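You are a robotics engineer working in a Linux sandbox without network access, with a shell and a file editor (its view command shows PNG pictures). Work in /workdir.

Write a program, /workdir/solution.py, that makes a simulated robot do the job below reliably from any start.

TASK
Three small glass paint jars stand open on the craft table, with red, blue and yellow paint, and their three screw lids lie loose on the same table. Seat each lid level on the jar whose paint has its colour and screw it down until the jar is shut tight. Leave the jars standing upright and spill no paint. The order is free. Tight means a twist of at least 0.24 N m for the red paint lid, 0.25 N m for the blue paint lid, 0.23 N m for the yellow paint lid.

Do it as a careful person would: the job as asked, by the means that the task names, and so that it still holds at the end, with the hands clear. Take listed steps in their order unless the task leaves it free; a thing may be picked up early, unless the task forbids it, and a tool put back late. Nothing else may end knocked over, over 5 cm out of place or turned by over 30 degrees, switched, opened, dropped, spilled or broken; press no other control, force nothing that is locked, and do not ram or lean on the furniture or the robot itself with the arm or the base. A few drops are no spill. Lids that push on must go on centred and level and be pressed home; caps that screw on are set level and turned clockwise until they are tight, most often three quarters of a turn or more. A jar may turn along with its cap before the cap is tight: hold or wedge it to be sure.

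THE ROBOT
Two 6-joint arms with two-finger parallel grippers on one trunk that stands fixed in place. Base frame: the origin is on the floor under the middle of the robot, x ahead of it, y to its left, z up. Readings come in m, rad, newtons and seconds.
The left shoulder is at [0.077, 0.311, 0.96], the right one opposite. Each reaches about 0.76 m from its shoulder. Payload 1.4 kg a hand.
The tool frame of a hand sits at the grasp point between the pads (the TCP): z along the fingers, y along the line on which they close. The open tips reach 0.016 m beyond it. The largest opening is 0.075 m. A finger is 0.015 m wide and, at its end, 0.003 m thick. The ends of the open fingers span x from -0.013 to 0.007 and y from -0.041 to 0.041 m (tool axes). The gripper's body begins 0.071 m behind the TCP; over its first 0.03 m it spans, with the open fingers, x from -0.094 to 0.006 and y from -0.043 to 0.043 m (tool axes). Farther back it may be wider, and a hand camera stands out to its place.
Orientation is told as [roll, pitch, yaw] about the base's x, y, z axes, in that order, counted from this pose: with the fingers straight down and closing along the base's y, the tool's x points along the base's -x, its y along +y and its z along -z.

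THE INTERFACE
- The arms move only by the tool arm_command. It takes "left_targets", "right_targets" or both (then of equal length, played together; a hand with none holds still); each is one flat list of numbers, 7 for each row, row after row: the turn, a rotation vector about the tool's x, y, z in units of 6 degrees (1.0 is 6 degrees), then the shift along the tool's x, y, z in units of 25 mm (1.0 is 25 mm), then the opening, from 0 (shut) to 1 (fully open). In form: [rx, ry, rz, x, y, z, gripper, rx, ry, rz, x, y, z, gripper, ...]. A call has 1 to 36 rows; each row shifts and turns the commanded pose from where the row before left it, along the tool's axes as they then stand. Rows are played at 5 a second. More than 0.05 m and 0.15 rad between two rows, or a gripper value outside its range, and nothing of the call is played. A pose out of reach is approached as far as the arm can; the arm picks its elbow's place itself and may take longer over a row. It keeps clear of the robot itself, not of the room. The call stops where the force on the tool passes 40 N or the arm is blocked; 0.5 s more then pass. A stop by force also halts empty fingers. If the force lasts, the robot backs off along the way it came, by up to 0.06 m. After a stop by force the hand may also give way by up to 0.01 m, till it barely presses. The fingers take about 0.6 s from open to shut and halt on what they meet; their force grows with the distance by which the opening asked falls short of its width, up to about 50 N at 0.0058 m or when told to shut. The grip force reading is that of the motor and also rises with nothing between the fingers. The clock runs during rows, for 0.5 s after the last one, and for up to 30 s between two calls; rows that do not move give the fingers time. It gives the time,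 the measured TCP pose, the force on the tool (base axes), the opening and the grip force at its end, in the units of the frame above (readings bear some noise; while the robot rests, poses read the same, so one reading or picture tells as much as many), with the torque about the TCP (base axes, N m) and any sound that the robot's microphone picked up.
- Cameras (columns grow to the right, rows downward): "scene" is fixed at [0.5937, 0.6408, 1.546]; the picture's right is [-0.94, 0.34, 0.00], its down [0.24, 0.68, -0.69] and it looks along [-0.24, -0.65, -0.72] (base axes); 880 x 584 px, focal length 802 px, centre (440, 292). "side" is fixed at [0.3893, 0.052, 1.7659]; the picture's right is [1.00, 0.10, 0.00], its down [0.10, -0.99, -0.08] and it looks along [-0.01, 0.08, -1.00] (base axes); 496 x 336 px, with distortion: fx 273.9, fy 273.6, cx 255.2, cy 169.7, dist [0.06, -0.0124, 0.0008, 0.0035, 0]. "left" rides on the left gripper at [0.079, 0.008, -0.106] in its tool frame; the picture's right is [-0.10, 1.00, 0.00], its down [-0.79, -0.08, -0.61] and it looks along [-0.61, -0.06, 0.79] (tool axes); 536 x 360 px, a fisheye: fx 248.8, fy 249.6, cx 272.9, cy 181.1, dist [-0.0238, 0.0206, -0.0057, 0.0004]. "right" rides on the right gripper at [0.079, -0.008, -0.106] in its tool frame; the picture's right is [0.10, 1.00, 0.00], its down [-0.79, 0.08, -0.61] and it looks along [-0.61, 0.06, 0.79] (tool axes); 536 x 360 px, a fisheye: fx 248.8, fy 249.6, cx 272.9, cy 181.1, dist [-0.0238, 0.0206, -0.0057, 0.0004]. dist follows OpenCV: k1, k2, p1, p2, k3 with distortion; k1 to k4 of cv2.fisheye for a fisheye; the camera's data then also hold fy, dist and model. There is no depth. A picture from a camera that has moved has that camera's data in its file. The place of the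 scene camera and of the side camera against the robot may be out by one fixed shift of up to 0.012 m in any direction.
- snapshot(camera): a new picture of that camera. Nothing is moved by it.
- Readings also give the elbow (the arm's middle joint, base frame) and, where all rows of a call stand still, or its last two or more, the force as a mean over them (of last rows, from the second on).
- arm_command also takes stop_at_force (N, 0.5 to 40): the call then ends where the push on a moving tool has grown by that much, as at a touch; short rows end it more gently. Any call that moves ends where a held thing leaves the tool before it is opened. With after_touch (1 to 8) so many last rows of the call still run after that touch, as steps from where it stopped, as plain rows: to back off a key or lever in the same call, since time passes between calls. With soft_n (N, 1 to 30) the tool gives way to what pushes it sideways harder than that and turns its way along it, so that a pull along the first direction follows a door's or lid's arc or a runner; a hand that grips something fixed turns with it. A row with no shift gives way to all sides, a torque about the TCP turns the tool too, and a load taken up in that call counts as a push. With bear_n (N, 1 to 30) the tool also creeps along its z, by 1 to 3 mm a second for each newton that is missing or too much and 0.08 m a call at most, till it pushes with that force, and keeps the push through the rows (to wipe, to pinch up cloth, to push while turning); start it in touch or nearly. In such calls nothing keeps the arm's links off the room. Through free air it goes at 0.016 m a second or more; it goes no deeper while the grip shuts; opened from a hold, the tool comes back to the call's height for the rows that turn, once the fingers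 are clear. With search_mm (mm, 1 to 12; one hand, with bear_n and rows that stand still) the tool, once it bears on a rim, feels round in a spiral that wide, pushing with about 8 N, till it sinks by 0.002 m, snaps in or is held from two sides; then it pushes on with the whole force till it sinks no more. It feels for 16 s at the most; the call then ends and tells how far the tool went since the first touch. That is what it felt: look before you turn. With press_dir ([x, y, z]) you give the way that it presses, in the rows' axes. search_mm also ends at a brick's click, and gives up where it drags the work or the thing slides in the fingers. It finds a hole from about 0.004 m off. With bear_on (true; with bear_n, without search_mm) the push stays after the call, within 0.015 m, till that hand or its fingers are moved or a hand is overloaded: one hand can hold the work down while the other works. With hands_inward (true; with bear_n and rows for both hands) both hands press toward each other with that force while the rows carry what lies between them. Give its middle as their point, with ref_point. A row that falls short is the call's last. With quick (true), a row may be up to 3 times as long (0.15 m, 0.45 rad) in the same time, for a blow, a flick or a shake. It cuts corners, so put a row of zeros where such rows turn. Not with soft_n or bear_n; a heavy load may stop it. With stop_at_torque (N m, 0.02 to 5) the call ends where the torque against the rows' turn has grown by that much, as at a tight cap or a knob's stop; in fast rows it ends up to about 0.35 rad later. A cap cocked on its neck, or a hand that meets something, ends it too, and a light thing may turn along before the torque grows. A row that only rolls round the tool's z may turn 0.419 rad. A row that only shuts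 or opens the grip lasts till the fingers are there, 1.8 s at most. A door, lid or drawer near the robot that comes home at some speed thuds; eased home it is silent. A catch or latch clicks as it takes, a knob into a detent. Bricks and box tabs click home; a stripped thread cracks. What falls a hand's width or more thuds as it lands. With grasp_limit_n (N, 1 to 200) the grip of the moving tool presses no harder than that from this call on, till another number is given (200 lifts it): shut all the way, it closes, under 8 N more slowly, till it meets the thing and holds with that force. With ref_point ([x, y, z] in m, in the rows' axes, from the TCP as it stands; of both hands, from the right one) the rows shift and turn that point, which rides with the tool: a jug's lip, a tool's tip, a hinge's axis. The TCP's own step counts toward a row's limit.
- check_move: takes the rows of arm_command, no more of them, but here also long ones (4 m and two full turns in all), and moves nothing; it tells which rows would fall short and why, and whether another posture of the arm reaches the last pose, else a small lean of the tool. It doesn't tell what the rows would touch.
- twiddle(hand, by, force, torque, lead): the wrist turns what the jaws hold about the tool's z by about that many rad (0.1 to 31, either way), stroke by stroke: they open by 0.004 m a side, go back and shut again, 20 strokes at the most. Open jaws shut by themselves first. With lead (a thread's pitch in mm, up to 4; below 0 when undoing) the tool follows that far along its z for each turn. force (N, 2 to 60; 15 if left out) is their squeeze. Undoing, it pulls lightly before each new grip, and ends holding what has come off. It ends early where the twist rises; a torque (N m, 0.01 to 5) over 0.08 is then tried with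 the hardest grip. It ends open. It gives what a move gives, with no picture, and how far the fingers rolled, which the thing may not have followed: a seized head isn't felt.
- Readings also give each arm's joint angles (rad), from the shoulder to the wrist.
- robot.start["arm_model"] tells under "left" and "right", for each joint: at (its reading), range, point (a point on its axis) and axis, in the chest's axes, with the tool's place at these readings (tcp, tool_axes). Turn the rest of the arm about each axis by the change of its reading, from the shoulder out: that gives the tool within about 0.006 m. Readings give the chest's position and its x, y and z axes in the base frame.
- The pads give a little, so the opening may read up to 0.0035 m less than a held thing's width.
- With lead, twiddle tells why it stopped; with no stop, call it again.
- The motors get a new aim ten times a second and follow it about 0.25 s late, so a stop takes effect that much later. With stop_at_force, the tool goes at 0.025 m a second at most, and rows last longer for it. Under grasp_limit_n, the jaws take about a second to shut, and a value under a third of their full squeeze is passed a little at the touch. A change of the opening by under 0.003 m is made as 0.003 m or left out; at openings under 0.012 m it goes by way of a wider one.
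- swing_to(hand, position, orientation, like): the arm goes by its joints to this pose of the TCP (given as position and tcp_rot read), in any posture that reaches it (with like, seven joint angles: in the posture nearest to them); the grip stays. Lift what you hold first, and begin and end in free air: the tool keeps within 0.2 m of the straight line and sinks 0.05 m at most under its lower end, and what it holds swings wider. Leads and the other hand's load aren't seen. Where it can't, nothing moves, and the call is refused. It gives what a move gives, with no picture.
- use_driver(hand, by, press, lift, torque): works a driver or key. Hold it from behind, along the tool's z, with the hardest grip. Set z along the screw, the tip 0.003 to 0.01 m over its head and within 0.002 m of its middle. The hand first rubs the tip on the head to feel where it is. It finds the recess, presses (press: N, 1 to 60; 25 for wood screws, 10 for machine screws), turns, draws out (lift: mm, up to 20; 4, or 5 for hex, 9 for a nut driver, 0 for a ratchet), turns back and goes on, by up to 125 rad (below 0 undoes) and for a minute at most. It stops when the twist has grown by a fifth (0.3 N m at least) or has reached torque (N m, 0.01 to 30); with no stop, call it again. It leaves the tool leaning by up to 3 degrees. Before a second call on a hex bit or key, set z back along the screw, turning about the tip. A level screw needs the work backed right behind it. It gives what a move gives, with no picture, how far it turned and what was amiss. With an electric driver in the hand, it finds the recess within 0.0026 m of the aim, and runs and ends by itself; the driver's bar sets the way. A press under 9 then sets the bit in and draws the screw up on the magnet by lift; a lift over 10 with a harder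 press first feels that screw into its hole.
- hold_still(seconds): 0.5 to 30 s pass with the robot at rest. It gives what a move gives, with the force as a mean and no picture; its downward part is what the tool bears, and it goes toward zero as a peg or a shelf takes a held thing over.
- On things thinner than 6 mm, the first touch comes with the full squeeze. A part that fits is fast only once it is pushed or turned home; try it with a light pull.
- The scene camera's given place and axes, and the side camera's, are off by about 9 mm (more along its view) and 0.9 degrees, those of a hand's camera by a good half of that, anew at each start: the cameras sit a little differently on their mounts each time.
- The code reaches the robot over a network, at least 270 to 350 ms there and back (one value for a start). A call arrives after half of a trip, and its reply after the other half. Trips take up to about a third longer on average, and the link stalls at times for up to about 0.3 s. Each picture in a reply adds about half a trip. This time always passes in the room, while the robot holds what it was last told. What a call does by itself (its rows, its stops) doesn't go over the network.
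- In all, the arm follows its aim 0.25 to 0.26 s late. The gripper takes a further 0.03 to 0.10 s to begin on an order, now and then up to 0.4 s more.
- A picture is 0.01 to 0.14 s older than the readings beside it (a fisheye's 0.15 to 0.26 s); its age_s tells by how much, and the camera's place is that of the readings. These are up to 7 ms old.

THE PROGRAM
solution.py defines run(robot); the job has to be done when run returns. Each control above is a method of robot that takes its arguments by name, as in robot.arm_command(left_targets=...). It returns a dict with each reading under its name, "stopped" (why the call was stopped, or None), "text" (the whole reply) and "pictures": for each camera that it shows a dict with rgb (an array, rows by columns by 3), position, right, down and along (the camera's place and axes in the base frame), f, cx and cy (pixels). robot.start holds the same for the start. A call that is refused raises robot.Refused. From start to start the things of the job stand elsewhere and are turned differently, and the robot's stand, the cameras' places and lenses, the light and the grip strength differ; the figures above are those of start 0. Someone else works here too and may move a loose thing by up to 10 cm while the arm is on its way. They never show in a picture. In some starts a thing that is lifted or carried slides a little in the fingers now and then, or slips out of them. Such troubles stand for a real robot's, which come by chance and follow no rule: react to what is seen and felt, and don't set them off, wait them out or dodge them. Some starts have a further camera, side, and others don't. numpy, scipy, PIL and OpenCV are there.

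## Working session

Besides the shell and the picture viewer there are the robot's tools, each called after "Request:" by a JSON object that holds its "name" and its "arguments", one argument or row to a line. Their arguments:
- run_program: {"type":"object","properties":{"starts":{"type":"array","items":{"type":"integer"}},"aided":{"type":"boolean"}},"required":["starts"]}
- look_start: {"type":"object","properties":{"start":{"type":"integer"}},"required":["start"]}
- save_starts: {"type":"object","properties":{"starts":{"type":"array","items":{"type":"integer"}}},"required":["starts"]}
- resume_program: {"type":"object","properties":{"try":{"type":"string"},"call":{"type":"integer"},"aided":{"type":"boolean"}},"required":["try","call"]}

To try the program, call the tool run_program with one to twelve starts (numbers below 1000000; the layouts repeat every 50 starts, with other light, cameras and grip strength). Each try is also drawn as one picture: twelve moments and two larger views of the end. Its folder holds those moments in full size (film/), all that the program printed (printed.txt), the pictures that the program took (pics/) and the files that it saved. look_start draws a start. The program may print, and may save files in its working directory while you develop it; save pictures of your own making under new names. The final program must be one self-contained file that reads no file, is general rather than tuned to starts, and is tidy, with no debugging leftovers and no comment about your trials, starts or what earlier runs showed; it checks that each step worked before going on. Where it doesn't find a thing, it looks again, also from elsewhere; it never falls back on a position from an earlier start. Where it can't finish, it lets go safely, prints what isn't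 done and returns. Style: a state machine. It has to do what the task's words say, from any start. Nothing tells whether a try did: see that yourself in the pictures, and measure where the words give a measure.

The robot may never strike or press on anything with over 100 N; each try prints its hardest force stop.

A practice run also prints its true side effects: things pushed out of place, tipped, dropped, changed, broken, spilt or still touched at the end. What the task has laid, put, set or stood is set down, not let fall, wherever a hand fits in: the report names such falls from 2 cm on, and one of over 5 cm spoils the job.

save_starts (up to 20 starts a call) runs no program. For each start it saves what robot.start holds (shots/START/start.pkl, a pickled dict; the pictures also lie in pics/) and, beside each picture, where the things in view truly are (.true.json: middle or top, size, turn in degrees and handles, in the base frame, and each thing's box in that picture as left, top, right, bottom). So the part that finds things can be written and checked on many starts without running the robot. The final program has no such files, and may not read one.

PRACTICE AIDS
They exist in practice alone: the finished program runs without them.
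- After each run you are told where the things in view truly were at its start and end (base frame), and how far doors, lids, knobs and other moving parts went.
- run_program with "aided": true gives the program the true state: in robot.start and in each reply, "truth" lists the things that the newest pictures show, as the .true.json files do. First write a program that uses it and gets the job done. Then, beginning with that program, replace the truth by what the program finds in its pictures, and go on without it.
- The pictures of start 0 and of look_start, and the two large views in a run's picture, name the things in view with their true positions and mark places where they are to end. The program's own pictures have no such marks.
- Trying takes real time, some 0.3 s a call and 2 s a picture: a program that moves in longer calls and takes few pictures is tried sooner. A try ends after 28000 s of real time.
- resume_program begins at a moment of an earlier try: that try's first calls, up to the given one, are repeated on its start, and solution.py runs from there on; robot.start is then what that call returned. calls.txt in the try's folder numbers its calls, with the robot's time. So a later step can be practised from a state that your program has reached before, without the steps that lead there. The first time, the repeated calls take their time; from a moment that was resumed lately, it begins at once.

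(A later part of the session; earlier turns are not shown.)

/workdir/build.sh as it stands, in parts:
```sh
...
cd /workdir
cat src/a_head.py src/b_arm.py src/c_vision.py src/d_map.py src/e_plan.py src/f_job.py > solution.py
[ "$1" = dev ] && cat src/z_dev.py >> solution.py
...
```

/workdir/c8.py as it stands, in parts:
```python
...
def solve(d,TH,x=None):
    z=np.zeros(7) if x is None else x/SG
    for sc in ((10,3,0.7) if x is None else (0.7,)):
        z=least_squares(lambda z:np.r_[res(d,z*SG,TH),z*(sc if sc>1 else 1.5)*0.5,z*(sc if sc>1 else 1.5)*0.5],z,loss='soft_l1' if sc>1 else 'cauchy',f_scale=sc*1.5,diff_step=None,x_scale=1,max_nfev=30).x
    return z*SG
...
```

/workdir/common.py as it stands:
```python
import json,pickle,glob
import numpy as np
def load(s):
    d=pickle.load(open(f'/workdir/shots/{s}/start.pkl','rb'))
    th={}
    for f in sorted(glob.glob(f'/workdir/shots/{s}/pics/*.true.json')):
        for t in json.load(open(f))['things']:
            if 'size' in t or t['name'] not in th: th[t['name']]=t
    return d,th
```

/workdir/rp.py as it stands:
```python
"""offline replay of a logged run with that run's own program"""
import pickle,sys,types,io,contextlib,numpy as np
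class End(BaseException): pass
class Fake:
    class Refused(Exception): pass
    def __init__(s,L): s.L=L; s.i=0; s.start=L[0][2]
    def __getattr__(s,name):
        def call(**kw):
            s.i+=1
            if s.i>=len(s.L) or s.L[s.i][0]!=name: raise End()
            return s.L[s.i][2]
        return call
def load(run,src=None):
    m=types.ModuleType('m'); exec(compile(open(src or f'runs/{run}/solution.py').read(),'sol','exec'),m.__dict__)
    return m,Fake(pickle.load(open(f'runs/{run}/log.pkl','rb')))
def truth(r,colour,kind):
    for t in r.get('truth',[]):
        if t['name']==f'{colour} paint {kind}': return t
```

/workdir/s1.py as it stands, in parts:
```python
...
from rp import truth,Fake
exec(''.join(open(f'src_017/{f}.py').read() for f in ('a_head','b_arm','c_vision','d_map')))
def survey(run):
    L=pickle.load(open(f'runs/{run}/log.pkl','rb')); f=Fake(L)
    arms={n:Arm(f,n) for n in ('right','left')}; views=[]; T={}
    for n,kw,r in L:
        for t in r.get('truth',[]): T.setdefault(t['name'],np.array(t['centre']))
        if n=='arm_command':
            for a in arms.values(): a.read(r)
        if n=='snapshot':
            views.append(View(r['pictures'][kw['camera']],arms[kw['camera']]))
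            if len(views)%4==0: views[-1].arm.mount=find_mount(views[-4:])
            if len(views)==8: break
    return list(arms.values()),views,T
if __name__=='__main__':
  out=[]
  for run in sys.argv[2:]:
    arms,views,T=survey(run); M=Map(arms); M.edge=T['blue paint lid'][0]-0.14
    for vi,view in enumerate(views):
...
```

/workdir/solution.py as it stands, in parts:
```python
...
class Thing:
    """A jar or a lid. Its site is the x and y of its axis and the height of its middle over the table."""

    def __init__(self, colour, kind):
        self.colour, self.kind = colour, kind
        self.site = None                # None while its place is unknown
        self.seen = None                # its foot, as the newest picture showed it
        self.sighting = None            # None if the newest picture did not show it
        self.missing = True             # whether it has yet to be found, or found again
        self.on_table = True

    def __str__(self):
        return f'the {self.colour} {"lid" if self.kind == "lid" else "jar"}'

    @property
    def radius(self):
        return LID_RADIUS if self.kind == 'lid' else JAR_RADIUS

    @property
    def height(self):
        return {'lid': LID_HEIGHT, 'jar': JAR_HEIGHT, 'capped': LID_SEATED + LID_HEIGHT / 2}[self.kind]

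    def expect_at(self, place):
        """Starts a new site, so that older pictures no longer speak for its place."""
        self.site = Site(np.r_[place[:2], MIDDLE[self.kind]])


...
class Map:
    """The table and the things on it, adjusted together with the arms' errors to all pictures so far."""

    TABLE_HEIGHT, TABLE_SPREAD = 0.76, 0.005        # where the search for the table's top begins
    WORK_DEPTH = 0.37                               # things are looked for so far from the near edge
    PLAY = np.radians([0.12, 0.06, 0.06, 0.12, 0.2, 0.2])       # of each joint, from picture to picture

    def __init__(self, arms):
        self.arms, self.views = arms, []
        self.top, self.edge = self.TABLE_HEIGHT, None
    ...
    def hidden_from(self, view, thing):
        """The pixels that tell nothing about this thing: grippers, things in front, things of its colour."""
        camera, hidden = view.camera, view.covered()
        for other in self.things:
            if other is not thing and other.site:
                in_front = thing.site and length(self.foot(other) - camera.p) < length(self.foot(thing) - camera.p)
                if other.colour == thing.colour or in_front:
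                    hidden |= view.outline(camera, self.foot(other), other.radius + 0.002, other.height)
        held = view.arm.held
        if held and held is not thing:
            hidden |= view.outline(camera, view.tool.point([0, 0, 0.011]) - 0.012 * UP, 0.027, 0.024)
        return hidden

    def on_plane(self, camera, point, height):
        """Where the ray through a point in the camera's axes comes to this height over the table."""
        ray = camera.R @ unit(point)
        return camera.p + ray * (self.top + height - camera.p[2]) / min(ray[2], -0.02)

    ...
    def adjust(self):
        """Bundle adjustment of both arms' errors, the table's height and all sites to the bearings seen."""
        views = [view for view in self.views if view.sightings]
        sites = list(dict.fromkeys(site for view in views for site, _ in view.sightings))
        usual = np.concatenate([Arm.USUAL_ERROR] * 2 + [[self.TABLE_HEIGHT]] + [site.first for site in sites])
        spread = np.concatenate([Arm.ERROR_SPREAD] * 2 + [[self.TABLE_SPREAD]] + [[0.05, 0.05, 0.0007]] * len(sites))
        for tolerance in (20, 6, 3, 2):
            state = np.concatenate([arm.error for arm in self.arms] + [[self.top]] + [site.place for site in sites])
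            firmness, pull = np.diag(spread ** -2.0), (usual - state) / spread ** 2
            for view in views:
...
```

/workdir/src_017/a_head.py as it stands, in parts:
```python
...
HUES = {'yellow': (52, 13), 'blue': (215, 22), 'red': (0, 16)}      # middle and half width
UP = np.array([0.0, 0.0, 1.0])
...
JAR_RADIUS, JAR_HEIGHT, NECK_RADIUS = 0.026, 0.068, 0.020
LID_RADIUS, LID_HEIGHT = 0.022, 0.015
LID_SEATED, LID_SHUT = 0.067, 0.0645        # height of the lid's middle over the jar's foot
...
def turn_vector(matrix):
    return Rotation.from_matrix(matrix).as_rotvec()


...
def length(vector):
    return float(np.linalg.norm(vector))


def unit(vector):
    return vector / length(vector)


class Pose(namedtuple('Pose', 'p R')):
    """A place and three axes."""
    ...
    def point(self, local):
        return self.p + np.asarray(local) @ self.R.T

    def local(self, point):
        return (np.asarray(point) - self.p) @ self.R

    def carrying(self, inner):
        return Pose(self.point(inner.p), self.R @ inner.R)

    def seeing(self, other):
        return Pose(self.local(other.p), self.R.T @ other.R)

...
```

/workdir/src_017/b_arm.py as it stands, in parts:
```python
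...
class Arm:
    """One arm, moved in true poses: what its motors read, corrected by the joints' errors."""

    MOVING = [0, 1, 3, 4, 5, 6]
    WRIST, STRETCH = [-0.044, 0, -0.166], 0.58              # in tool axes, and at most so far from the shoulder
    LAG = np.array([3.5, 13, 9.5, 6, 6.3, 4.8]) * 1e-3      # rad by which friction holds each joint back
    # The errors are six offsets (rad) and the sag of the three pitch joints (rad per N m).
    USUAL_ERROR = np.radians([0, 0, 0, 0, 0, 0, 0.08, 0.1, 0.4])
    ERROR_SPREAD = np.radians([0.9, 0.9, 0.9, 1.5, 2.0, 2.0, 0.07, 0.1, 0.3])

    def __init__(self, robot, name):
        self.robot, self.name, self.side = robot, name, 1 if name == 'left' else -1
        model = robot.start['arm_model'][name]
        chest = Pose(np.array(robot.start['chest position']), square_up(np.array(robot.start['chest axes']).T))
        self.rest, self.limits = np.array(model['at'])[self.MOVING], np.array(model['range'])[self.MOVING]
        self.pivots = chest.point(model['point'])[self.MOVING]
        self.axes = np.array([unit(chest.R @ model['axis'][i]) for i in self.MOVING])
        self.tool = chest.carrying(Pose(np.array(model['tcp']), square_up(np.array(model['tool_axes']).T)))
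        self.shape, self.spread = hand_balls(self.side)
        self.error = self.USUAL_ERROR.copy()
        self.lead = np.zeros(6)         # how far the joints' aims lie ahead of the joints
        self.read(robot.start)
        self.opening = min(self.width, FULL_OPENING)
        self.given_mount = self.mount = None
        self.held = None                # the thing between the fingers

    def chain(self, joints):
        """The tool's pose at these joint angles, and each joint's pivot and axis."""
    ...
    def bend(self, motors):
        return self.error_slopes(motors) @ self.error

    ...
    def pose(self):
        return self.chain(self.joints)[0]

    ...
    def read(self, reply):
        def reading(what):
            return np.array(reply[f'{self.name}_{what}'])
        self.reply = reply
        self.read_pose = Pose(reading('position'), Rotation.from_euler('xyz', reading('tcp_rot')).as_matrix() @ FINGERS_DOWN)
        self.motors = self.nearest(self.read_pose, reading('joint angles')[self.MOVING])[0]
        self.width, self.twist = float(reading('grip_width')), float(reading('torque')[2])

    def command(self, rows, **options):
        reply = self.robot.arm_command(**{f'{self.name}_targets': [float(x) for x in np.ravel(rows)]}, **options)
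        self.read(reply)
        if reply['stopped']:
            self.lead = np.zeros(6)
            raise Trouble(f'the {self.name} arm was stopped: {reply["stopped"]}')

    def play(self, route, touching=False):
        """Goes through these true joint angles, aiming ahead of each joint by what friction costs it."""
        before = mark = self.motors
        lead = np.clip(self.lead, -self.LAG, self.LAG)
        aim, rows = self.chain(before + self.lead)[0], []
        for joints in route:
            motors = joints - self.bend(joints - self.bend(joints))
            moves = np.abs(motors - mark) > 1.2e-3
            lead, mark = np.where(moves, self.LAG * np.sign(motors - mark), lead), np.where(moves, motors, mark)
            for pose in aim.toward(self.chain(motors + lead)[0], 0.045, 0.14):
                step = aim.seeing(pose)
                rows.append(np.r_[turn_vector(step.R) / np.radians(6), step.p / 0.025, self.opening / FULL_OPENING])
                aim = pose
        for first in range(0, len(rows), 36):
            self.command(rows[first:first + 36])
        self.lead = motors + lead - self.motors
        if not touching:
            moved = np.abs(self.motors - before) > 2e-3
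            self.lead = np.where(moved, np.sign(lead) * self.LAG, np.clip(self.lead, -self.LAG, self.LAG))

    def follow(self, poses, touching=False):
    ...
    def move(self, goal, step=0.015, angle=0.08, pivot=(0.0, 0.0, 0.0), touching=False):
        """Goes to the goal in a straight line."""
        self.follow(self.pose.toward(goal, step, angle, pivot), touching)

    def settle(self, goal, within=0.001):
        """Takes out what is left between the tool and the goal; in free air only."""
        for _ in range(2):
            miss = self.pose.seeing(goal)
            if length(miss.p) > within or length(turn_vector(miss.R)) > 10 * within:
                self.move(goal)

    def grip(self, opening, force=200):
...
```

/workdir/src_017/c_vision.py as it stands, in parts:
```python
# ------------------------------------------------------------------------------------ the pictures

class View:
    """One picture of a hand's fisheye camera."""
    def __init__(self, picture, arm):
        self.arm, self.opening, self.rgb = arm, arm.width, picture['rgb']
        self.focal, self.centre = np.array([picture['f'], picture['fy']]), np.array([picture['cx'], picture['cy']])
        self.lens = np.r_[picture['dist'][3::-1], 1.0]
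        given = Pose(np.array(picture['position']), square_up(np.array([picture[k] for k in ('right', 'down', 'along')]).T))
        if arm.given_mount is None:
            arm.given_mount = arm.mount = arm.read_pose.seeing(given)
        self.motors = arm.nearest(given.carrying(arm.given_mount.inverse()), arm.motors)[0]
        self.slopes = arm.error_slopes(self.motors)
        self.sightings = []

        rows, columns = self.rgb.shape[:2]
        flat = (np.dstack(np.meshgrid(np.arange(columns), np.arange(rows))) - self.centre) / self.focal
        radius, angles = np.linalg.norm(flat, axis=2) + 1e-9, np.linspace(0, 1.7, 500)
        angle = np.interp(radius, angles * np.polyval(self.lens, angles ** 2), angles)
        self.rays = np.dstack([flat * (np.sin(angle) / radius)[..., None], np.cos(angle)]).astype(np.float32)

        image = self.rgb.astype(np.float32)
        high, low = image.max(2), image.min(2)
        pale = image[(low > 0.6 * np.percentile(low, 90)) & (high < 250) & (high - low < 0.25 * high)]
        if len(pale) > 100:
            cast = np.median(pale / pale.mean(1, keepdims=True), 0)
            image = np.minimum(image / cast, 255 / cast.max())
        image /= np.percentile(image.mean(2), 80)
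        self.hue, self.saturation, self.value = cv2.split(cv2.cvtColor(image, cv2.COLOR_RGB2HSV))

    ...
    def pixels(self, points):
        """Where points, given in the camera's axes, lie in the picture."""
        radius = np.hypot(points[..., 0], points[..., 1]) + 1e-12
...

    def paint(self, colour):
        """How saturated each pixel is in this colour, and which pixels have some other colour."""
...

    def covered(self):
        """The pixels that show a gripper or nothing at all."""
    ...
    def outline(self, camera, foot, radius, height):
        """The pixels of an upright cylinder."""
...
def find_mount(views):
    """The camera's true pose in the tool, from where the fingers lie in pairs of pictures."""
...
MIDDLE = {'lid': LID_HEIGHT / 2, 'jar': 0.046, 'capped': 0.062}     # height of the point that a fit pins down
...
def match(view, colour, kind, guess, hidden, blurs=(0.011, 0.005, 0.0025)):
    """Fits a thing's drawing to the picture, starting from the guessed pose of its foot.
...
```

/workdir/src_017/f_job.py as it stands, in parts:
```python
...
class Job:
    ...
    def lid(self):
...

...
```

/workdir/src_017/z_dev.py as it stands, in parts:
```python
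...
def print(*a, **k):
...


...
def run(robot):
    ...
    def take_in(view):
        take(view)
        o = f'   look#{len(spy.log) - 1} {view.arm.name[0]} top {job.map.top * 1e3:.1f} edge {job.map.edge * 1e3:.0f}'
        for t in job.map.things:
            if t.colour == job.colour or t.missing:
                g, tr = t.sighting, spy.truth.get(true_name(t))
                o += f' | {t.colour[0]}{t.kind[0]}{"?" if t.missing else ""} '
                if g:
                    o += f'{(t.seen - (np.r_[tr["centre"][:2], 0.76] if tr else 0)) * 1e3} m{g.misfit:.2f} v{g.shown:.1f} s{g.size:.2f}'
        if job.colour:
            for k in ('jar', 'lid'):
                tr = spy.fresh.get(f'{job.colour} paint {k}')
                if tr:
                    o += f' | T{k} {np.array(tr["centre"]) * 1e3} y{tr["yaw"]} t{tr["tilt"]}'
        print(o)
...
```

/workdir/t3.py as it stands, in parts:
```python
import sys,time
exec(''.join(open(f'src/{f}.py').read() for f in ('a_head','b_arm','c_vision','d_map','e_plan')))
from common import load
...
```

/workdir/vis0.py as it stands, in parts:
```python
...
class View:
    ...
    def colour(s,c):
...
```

```bash
cd /workdir; python3 - <<'E'
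import re
def sub(path, old, new):
    s=open(path).read(); assert s.count(old)==1,(path,old[:60],s.count(old)); open(path,'w').write(s.replace(old,new))
B='src/b_arm.py'
sub(B,"LAG = np.array([3.5, 13, 9.5, 6, 6.3, 4.8]) * 1e-3      # rad by which friction holds each joint back",
      "LAG = np.array([2.8, 11.5, 7.5, 5.7, 5.3, 4.8]) * 1e-3  # rad by which friction holds each joint back")
sub(B,"np.radians([0, 0, 0, 0, 0, 0, 0.08, 0.1, 0.4])","np.radians([0, -0.5, 0, 0, -0.4, 0, 0.08, 0.06, 0.45])")
sub(B,"""        self.lead = np.zeros(6)         # how far the joints' aims lie ahead of the joints
""","""        self.lead = np.zeros(6)         # how far the joints' aims lie ahead of the joints
        self.drag = np.zeros(6)         # what they have lately needed on top of their usual lag
""")
sub(B,"""        before = mark = self.motors
        lead = np.clip(self.lead, -self.LAG, self.LAG)
        aim, rows = self.chain(before + self.lead)[0], []
        for joints in route:
            motors = joints - self.bend(joints - self.bend(joints))
            moves = np.abs(motors - mark) > 1.2e-3
            lead, mark = np.where(moves, self.LAG * np.sign(motors - mark), lead), np.where(moves, motors, mark)
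""","""        mark, lead = self.motors, np.clip(self.lead, self.drag - self.LAG, self.drag + self.LAG)
        aim, rows = self.chain(self.motors + self.lead)[0], []
        for joints in route:
            motors = joints - self.bend(joints - self.bend(joints))
            moves = np.abs(motors - mark) > 1.2e-3
            lead = np.where(moves, self.drag + self.LAG * np.sign(motors - mark), lead)
            mark = np.where(moves, motors, mark)
""")
sub(B,"""            moved = np.abs(self.motors - before) > 2e-3
            self.lead = np.where(moved, np.sign(lead) * self.LAG, np.clip(self.lead, -self.LAG, self.LAG))
""","""            self.drag = np.clip((self.drag + motors - self.motors) / 2, -0.006, 0.006)
            self.lead = np.clip(self.lead, -self.LAG - 0.03, self.LAG + 0.03)
""")
sub(B,"""    def settle(self, goal, within=0.001):
        \"\"\"Takes out what is left between the tool and the goal; in free air only.\"\"\"
        for _ in range(2):
            miss = self.pose.seeing(goal)
            if length(miss.p) > within or length(turn_vector(miss.R)) > 10 * within:
                self.move(goal)
""","""    def settle(self, goal, within=0.0025):
        \"\"\"Takes out what is left between the tool and the goal; in free air only.\"\"\"
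        if length(self.pose.p - goal.p) > within:
            self.move(goal)
""")
E
cat > src/d_map.py <<'E'
# ----------------------------------------------------------------------------------------- the map

class Thing:
    """A jar or a lid."""

    def __init__(self, colour, kind):
        self.colour, self.kind = colour, kind
        self.site = None                # None while its place is unknown
        self.seen = None                # its foot as the newest picture showed it, if that did
        self.missing = True             # whether it has yet to be found, or found again
        self.on_table = True

    def __str__(self):
        return f'the {self.colour} {"lid" if self.kind == "lid" else "jar"}'

    @property
    def radius(self):
        return LID_RADIUS if self.kind == 'lid' else JAR_RADIUS

    @property
    def height(self):
        return {'lid': LID_HEIGHT, 'jar': JAR_HEIGHT, 'capped': LID_SEATED + LID_HEIGHT / 2}[self.kind]

    def expect_at(self, place):
        """Starts a new site, so that older pictures no longer speak for its place."""
        self.site = Site(np.r_[place[:2], MIDDLE[self.kind]])


class Site:
    """Where a thing stands for a while: the x and y of its axis, and its middle's height over the table."""

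    def __init__(self, place):
        self.place, self.first = place, place.copy()


Find = namedtuple('Find', 'view sighting place doubt')


class Map:
    """The table and the things on it, adjusted together with the arms' errors to all pictures so far."""

    TABLE_HEIGHT, TABLE_SPREAD = 0.76, 0.005        # where the search for the table's top begins
    WORK_DEPTH = 0.37                               # things are looked for so far from the near edge
    PLAY = np.radians([0.12, 0.06, 0.06, 0.12, 0.2, 0.2])       # of each joint, from picture to picture

    def __init__(self, arms):
        self.arms, self.views = arms, []
        self.top, self.edge = self.TABLE_HEIGHT, None
        self.jars = {colour: Thing(colour, 'jar') for colour in HUES}
        self.lids = {colour: Thing(colour, 'lid') for colour in HUES}

    @property
    def things(self):
        """All that stands on the table; the lids come first, as they are the easier to tell."""
        return [thing for thing in (*self.lids.values(), *self.jars.values()) if thing.on_table]

    def foot(self, thing):
        return np.r_[thing.site.place[:2], self.top]

    def edge_in(self, view):
        """The x of the table's near edge: the last strong step from dim to white that runs about along y."""
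        camera, xs, ys = view.camera, np.arange(0.18, 0.5, 0.001), np.arange(-0.2, 0.21, 0.01)
        white, lines = np.where(view.covered(), np.nan, view.value * (1 - view.saturation)), []
        for slant in np.linspace(-0.2, 0.2, 21):
            x, y = np.meshgrid(xs, ys)
            points = np.dstack([x + slant * y, y + camera.p[1], np.full(x.shape, self.top)])
            along = map_coordinates(white, view.pixels(camera.local(points))[..., ::-1].transpose(2, 0, 1), order=1, cval=np.nan)
            rise = along[:, 6:] - along[:, :-6]
            known = np.isfinite(rise).sum(0) > len(ys) / 3
            lines.append(np.zeros(len(known)))
            lines[-1][known] = np.nanpercentile(rise[:, known], 35, axis=0)
        steps = max(lines, key=np.max)
        peaks = [i for i in range(3, len(steps) - 3)
                 if steps[i] == steps[i - 3:i + 4].max() and steps[i] > max(0.05, 0.45 * steps.max())]
        return xs[peaks[-1] + 3] if peaks else None

    def find_edge(self, views):
        found = [edge for edge in map(self.edge_in, views) if edge]
        if found:
            self.edge = float(np.median(found))

    def hidden_from(self, view, thing):
        """The pixels that tell nothing about this thing: grippers, things in front, things of its colour."""
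        camera, hidden = view.camera, view.covered()
        for other in self.things:
            if other is not thing and not other.missing:
                in_front = thing.site and length(self.foot(other) - camera.p) < length(self.foot(thing) - camera.p)
                if other.colour == thing.colour or in_front:
                    hidden |= view.outline(camera, self.foot(other), other.radius + 0.002, other.height)
        held = view.arm.held
        if held and held is not thing:
            hidden |= view.outline(camera, view.tool.point([0, 0, 0.011]) - 0.012 * UP, 0.027, 0.024)
        return hidden

    def on_plane(self, camera, point, height):
        """Where the ray through a point in the camera's axes comes to this height over the table."""
        ray = camera.R @ unit(point)
        return camera.p + ray * (self.top + height - camera.p[2]) / min(ray[2], -0.02)

    def doubt(self, view, thing, sighting):
        """How ill the sighting agrees with the thing's looks, and with its size if it stands on the table."""
        camera, size = view.camera, sighting.size
        if (camera.R @ unit(sighting.point))[2] < -0.25:
            size = length(self.on_plane(camera, sighting.point, MIDDLE[thing.kind]) - camera.p) / length(sighting.point)
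        return np.hypot(sighting.misfit / (0.16 if thing.kind == 'lid' else 0.22), (size - 1) / 0.12)

    def at_site(self, view, thing, hidden):
        """The sighting of the thing where it is expected, or None."""
        sighting = match(view, thing.colour, thing.kind, Pose(self.foot(thing), np.eye(3)), hidden)
        return sighting if sighting and sighting.shown > 0.5 and self.doubt(view, thing, sighting) < 1.3 else None

    def finds(self, view, thing, hidden):
        """All that looks like the thing on the near part of the table."""
        camera, found = view.camera, []
        blobs = cv2.morphologyEx((view.paint(thing.colour)[0] > 0.33) & ~hidden * np.uint8(1), cv2.MORPH_CLOSE, np.ones((3, 3)))
        depth = cv2.GaussianBlur(cv2.distanceTransform(blobs, cv2.DIST_L2, 5), (0, 0), 1.5)
        for _ in range(16):
            row, column = np.unravel_index(depth.argmax(), depth.shape)
            if depth[row, column] < 3:
                break
            cv2.circle(depth, (int(column), int(row)), int(1.6 * depth[row, column]) + 3, 0, -1)
            place = self.on_plane(camera, view.rays[row, column], MIDDLE[thing.kind])
            if self.edge - 0.02 < place[0] < self.edge + self.WORK_DEPTH and length(place - camera.p) < 0.52:
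                sighting = match(view, thing.colour, thing.kind, Pose(np.r_[place[:2], self.top], np.eye(3)), hidden)
                if sighting and sighting.shown > 0.65 and self.doubt(view, thing, sighting) < 1.1:
                    place = self.on_plane(camera, sighting.point, MIDDLE[thing.kind])
                    found.append(Find(view, sighting, place, self.doubt(view, thing, sighting)))
        return found

    def lay_out(self, views):
        """Puts each thing where the pictures together speak for it most."""
        def backers(place):
            near = sorted((find for find in found if length(find.place - place) < 0.045), key=lambda find: -find.doubt)
            return {find.view: find for find in near}.values()

        def weight(find):
            return (1.2 - find.doubt) / length(find.sighting.point) ** 2

        self.views = list(views)
        for thing in self.things:
            found = [find for view in views for find in self.finds(view, thing, self.hidden_from(view, thing))]
            if found:
                best = max((backers(find.place) for find in found), key=lambda finds: sum(map(weight, finds)))
                thing.expect_at(np.average([find.place for find in best], 0, list(map(weight, best))))
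                thing.missing = False
                for find in best:
                    find.view.sightings[thing] = thing.site, find.sighting
                self.adjust()

    def in_plain_view(self, view, thing, hidden):
        """Whether the picture would have to show the thing, if it stood on its site."""
        camera, foot = view.camera, self.foot(thing) + (MIDDLE[thing.kind] - 0.007) * UP
        inside = view.outline(camera, foot, thing.radius, 0.014)
        cut = inside[[0, -1]].any() or inside[:, [0, -1]].any()
        near = length(foot - camera.p) < 0.4 and unit(foot - camera.p)[2] < -0.4
        return near and inside.any() and not cut and hidden[inside].mean() < 0.2

    def spot(self, view, thing):
        """The thing's sighting in the picture, at its site or elsewhere, or None."""
        def doubt(find):
            return find.doubt + (thing.site is not None and 2 * max(length((find.place - thing.site.place)[:2]) - 0.12, 0))

        hidden = self.hidden_from(view, thing)
        sighting = thing.site and self.at_site(view, thing, hidden)
        if not sighting and (thing.missing or self.in_plain_view(view, thing, hidden)):
            thing.missing = True
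            find = min(self.finds(view, thing, hidden), key=doubt, default=None)
            if find and doubt(find) < 1:
                thing.expect_at(find.place)
                sighting = find.sighting
        return sighting

    def take_in(self, view):
        """Finds the things in the picture and adjusts the map to it."""
        for thing in self.things:
            thing.seen, sighting = None, self.spot(view, thing)
            if sighting:
                thing.missing, view.sightings[thing] = False, (thing.site, sighting)
        self.views.append(view)
        self.adjust()
        camera = view.camera
        for thing, (site, sighting) in view.sightings.items():
            ray, middle = camera.R @ unit(sighting.point), site.place + self.top * UP
            distance = ray @ (middle - camera.p)
            place = camera.p + distance * ray
            if ray[2] < -0.25 and length(place - middle) > (0.003 + 0.008 * distance if distance < 0.33 else 0.02):
                place = self.on_plane(camera, sighting.point, MIDDLE[thing.kind])
                thing.expect_at(place)
                view.sightings[thing] = thing.site, sighting
            thing.seen = place - thing.site.place[2] * UP

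    def adjust(self):
        """Bundle adjustment of both arms' errors, the table's height and all sites to the bearings seen."""
        views = [view for view in self.views if view.sightings]
        sites = list(dict.fromkeys(site for view in views for site, _ in view.sightings.values()))
        usual = np.concatenate([Arm.USUAL_ERROR] * 2 + [[self.TABLE_HEIGHT]] + [site.first for site in sites])
        spread = np.concatenate([Arm.ERROR_SPREAD] * 2 + [[self.TABLE_SPREAD]] + [[0.05, 0.05, 0.0007]] * len(sites))
        for tolerance in (20, 6, 3, 2):
            state = np.concatenate([arm.error for arm in self.arms] + [[self.top]] + [site.place for site in sites])
            firmness, pull = np.diag(spread ** -2.0), (usual - state) / spread ** 2
            for view in views:
                tool, pivots, axes = view.chain()
                camera, first = tool.carrying(view.arm.mount), 9 * self.arms.index(view.arm)
                count = 2 * len(view.sightings)
                slope, by_joint = np.zeros((count, len(state))), np.zeros((count, 6))
                miss, noise = np.zeros(count), np.zeros((count, count))
                for i, (site, sighting) in enumerate(view.sightings.values()):
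                    rows, column = slice(2 * i, 2 * i + 2), 19 + 3 * sites.index(site)
                    middle, ray = site.place + self.top * UP, unit(sighting.point)
                    sideways = unit(np.cross(ray, [0, 1, 0]))
                    across = np.array([sideways, np.cross(ray, sideways)])
                    plane, distance = across @ camera.R.T, length(middle - camera.p)
                    miss[rows] = plane @ (camera.p - middle)
                    by_joint[rows] = -plane @ np.cross(axes, middle - pivots).T
                    slope[rows, column:column + 3], slope[rows, 18] = plane, plane[:, 2]
                    noise[rows, rows] = across @ sighting.spread @ across.T + np.eye(2) * (0.0003 ** 2 + (0.0015 * distance) ** 2)
                    noise[rows, rows] *= 1 + (length(miss[rows]) / (0.0005 + 0.002 * distance) / tolerance) ** 4
                slope[:, first:first + 9] = by_joint @ view.slopes
                weighted = np.linalg.solve(noise + by_joint * self.PLAY ** 2 @ by_joint.T, slope).T
                firmness += weighted @ slope
                pull += weighted @ miss
            state += np.linalg.solve(firmness, pull)
            self.arms[0].error, self.arms[1].error, self.top = state[:9], state[9:18], state[18]
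            for site, place in zip(sites, state[19:].reshape(-1, 3)):
                site.place = place


E
sed -i 's/        self.sightings = \[\]/        self.sightings = {}             # for each thing that shows, its site and its sighting/' src/c_vision.py
cat > s3.py <<'E'
"""lay_out on logged surveys"""
import sys,pickle,time,warnings
from rp import truth,Fake
exec(''.join(open(f'src/{f}.py').read() for f in ('a_head','b_arm','c_vision','d_map')))
np.set_printoptions(precision=0,suppress=True,linewidth=200)
def survey(run):
    L=pickle.load(open(f'runs/{run}/log.pkl','rb')); f=Fake(L)
    arms={n:Arm(f,n) for n in ('right','left')}; views=[]; T={}
    for n,kw,r in L:
        for t in r.get('truth',[]): T.setdefault(t['name'],np.array(t['centre']))
        if n=='arm_command':
            for a in arms.values(): a.read(r)
        if n=='snapshot':
            views.append(View(r['pictures'][kw['camera']],arms[kw['camera']]))
            if len(views)%4==0: views[-1].arm.mount=find_mount(views[-4:])
            if len(views)==8: break
    return list(arms.values()),views,T
if __name__=='__main__':
  for run in sys.argv[1:]:
    arms,views,T=survey(run); M=Map(arms); e=T['blue paint lid'][0]-0.14; t0=time.time()
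    o=f'{run} edge0 {[M.edge_in(v) and round((M.edge_in(v)-e)*1e3) for v in views[::4]]}'
    M.find_edge(views[::4]); M.lay_out(views)
    o+=f' edge {[M.edge_in(v) and round((M.edge_in(v)-e)*1e3) for v in views[::4]]} top {M.top*1e3:.0f}'
    for t in M.things:
        o+=f' {t.colour[0]}{t.kind[0]}'+(f"{(t.site.place-T[t.colour+' paint '+t.kind])[:2]*1e3}n{sum(t in v.sightings for v in views)}" if t.site else '?')
    print(o,f'{time.time()-t0:.0f}s',flush=True)
E
(python3 s3.py 016_start0 017_start1 017_start2 017_start3 017_start10 017_start11 017_start12 > v/a.log 2>&1 &) ; python3 s3.py 018_start101 018_start103 018_start104 018_start105 018_start106 018_start107 018_start111; sleep 10; cat v/a.log
```

```text
018_start101 edge0 [-15, -8] edge [4, 0] top 759 yl[ 9. -1.]n5 bl[ 5. -1.]n8 rl[3. 1.]n8 yj[ 6. -2.]n7 bj[ 5. -1.]n6 rj[2. 1.]n7 6s
018_start103 edge0 [-8, 3] edge [4, -2] top 758 yl[6. 0.]n4 bl[2. 1.]n7 rl[-0.  2.]n8 yj[ 3. -0.]n7 bj[1. 1.]n5 rj[-0.  4.]n5 5s
018_start104 edge0 [-9, 2] edge [-1, 1] top 761 yl[ 1. -8.]n4 bl[ 1. -6.]n8 rl[ 3. -5.]n7 yj[ 0. -6.]n6 bj[ 0. -8.]n5 rj[ 4. -5.]n5 6s
018_start105 edge0 [-6, -12] edge [-5, -5] top 759 yl[-1.  0.]n3 bl[-3.  2.]n8 rl[-3.  4.]n8 yj[-3.  0.]n7 bj[-3.  1.]n6 rj[-2.  4.]n5 6s
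018_start106 edge0 [2, -2] edge [-5, -4] top 759 yl[-4. -4.]n8 bl[-2. -3.]n7 rl[-0. -2.]n5 yj[-4. -2.]n6 bj[-4. -5.]n7 rj[ 0. -4.]n4 7s
018_start107 edge0 [5, -8] edge [-6, -4] top 756 yl[-6. -3.]n8 bl[-2. -1.]n7 rl[1. 1.]n4 yj[-6. -1.]n6 bj[-3. -2.]n8 rj[ 2. -0.]n5 5s
018_start111 edge0 [-22, 1] edge [10, 2] top 758 yl[16. -1.]n1 bl[6. 4.]n8 rl[2. 6.]n5 yj[12. -2.]n6 bj[9. 5.]n8 rj[4. 6.]n5 5s
016_start0 edge0 [-7, -5] edge [6, 3] top 758 yl[9. 3.]n4 bl[5. 4.]n7 rl[4. 6.]n7 yj[6. 2.]n7 bj[6. 4.]n7 rj[2. 7.]n4 6s
017_start1 edge0 [-19, -6] edge [2, -1] top 757 yl[ 7. -6.]n4 bl[ 4. -2.]n7 rl[2. 0.]n7 yj[ 5. -5.]n6 bj[ 4. -4.]n6 rj[2. 0.]n5 6s
017_start2 edge0 [-3, -5] edge [0, 0] top 758 yl[ 4. -1.]n4 bl[2. 1.]n8 rl[2. 2.]n7 yj[2. 1.]n7 bj[3. 1.]n6 rj[2. 3.]n5 8s
017_start3 edge0 [-8, 7] edge [4, 0] top 759 yl[7. 1.]n4 bl[2. 1.]n8 rl[1. 3.]n8 yj[4. 0.]n7 bj[2. 1.]n7 rj[1. 5.]n4 6s
017_start10 edge0 [-8, -16] edge [3, 2] top 760 yl[ 6. -3.]n4 bl[ 5. -0.]n7 rl[5. 2.]n7 yj[ 6. -1.]n5 bj[ 4. -1.]n7 rj[6. 0.]n5 6s
017_start11 edge0 [-24, -4] edge [10, -1] top 759 yl[15.  7.]n1 bl[5. 8.]n8 rl[-1.  9.]n6 yj[14.  4.]n5 bj[ 6. 10.]n8 rj[ 1. 10.]n7 5s
017_start12 edge0 [-1, -14] edge [2, 0] top 760 yl[6. 4.]n3 bl[3. 5.]n7 rl[4. 6.]n5 yj[2. 4.]n7 bj[2. 5.]n8 rj[3. 6.]n5 5s
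```

```bash
cd /workdir; python3 - <<'E'
def sub(path, old, new):
    s=open(path).read(); assert s.count(old)==1,(path,old[:60],s.count(old)); open(path,'w').write(s.replace(old,new))
sub('src/d_map.py',"""                    find.view.sightings[thing] = thing.site, find.sighting
                self.adjust()
""","""                    find.view.sightings[thing] = thing.site, find.sighting
                self.adjust()
        for view, thing in product(views, self.things):
            sighting = thing.site and self.at_site(view, thing, self.hidden_from(view, thing))
            if sighting:
                view.sightings[thing] = thing.site, sighting
        self.adjust()
""")
E
cat > s4.py <<'E'
from s3 import *
import json,glob
from PIL import Image
from common import load as ld
for s in (100,102,108,109,110):
    d,th=ld(s-100)
    class R: start=d
    arms=[Arm(R,'right'),Arm(R,'left')]; M=Map(arms)
    f=sorted(glob.glob(f'runs/018_start{s}/pics/003_right.json'))[0]; p=json.load(open(f)); p['rgb']=np.array(Image.open(f[:-4]+'png').convert('RGB'))
    a=arms[0]; q=d['pictures']['right']
    View(q,a); v=View(p,a)
    print(s,M.edge_in(v),th['blue paint lid']['centre'][0]-0.14)
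E
python3 s4.py; (python3 s3.py 017_start11 017_start1 017_start12 > v/a.log 2>&1 &) ; python3 s3.py 018_start101 018_start104 018_start111; sleep 3; cat v/a.log
```

```text
100 0.3180000000000001 0.32
102 0.2690000000000001 0.26999999999999996
108 0.3030000000000001 0.32
109 0.3210000000000001 0.32
018_start101 edge0 [-15, -8] edge [4, 1] top 759 yl[ 8. -1.]n8 bl[ 5. -0.]n8 rl[3. 1.]n8 yj[ 6. -2.]n7 bj[ 5. -1.]n6 rj[3. 1.]n7 7s
018_start104 edge0 [-9, 2] edge [-2, 0] top 760 yl[ 0. -8.]n7 bl[ 1. -5.]n8 rl[ 3. -4.]n8 yj[-0. -6.]n6 bj[ 0. -8.]n6 rj[ 3. -4.]n6 6s
018_start111 edge0 [-22, 1] edge [11, 2] top 758 yl[14.  4.]n5 bl[6. 6.]n8 rl[2. 8.]n8 yj[12.  1.]n6 bj[8. 7.]n8 rj[4. 8.]n5 6s
017_start11 edge0 [-24, -4] edge [9, -1] top 758 yl[14.  7.]n2 bl[4. 8.]n8 rl[-1.  9.]n6 yj[13.  5.]n5 bj[ 6. 10.]n8 rj[ 1. 10.]n7 6s
017_start1 edge0 [-19, -6] edge [1, -2] top 757 yl[ 6. -4.]n8 bl[ 2. -2.]n7 rl[0. 0.]n8 yj[ 4. -5.]n6 bj[ 3. -3.]n6 rj[0. 1.]n5 7s
017_start12 edge0 [-1, -14] edge [3, 2] top 759 yl[6. 3.]n5 bl[5. 4.]n8 rl[6. 6.]n6 yj[5. 3.]n7 bj[4. 4.]n8 rj[6. 6.]n5 5sTraceback (most recent call last):
  File "/workdir/s4.py", line 9, in <module>
    f=sorted(glob.glob(f'runs/018_start{s}/pics/003_right.json'))[0]; p=json.load(open(f)); p['rgb']=np.array(Image.open(f[:-4]+'png').convert('RGB'))
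      ~~~~~~~~~~~~~~~~~~~~~~~~~~~~~~~~~~~~~~~~~~~~~~~~~~~~~~~~~~~^^^
IndexError: list index out of range
```

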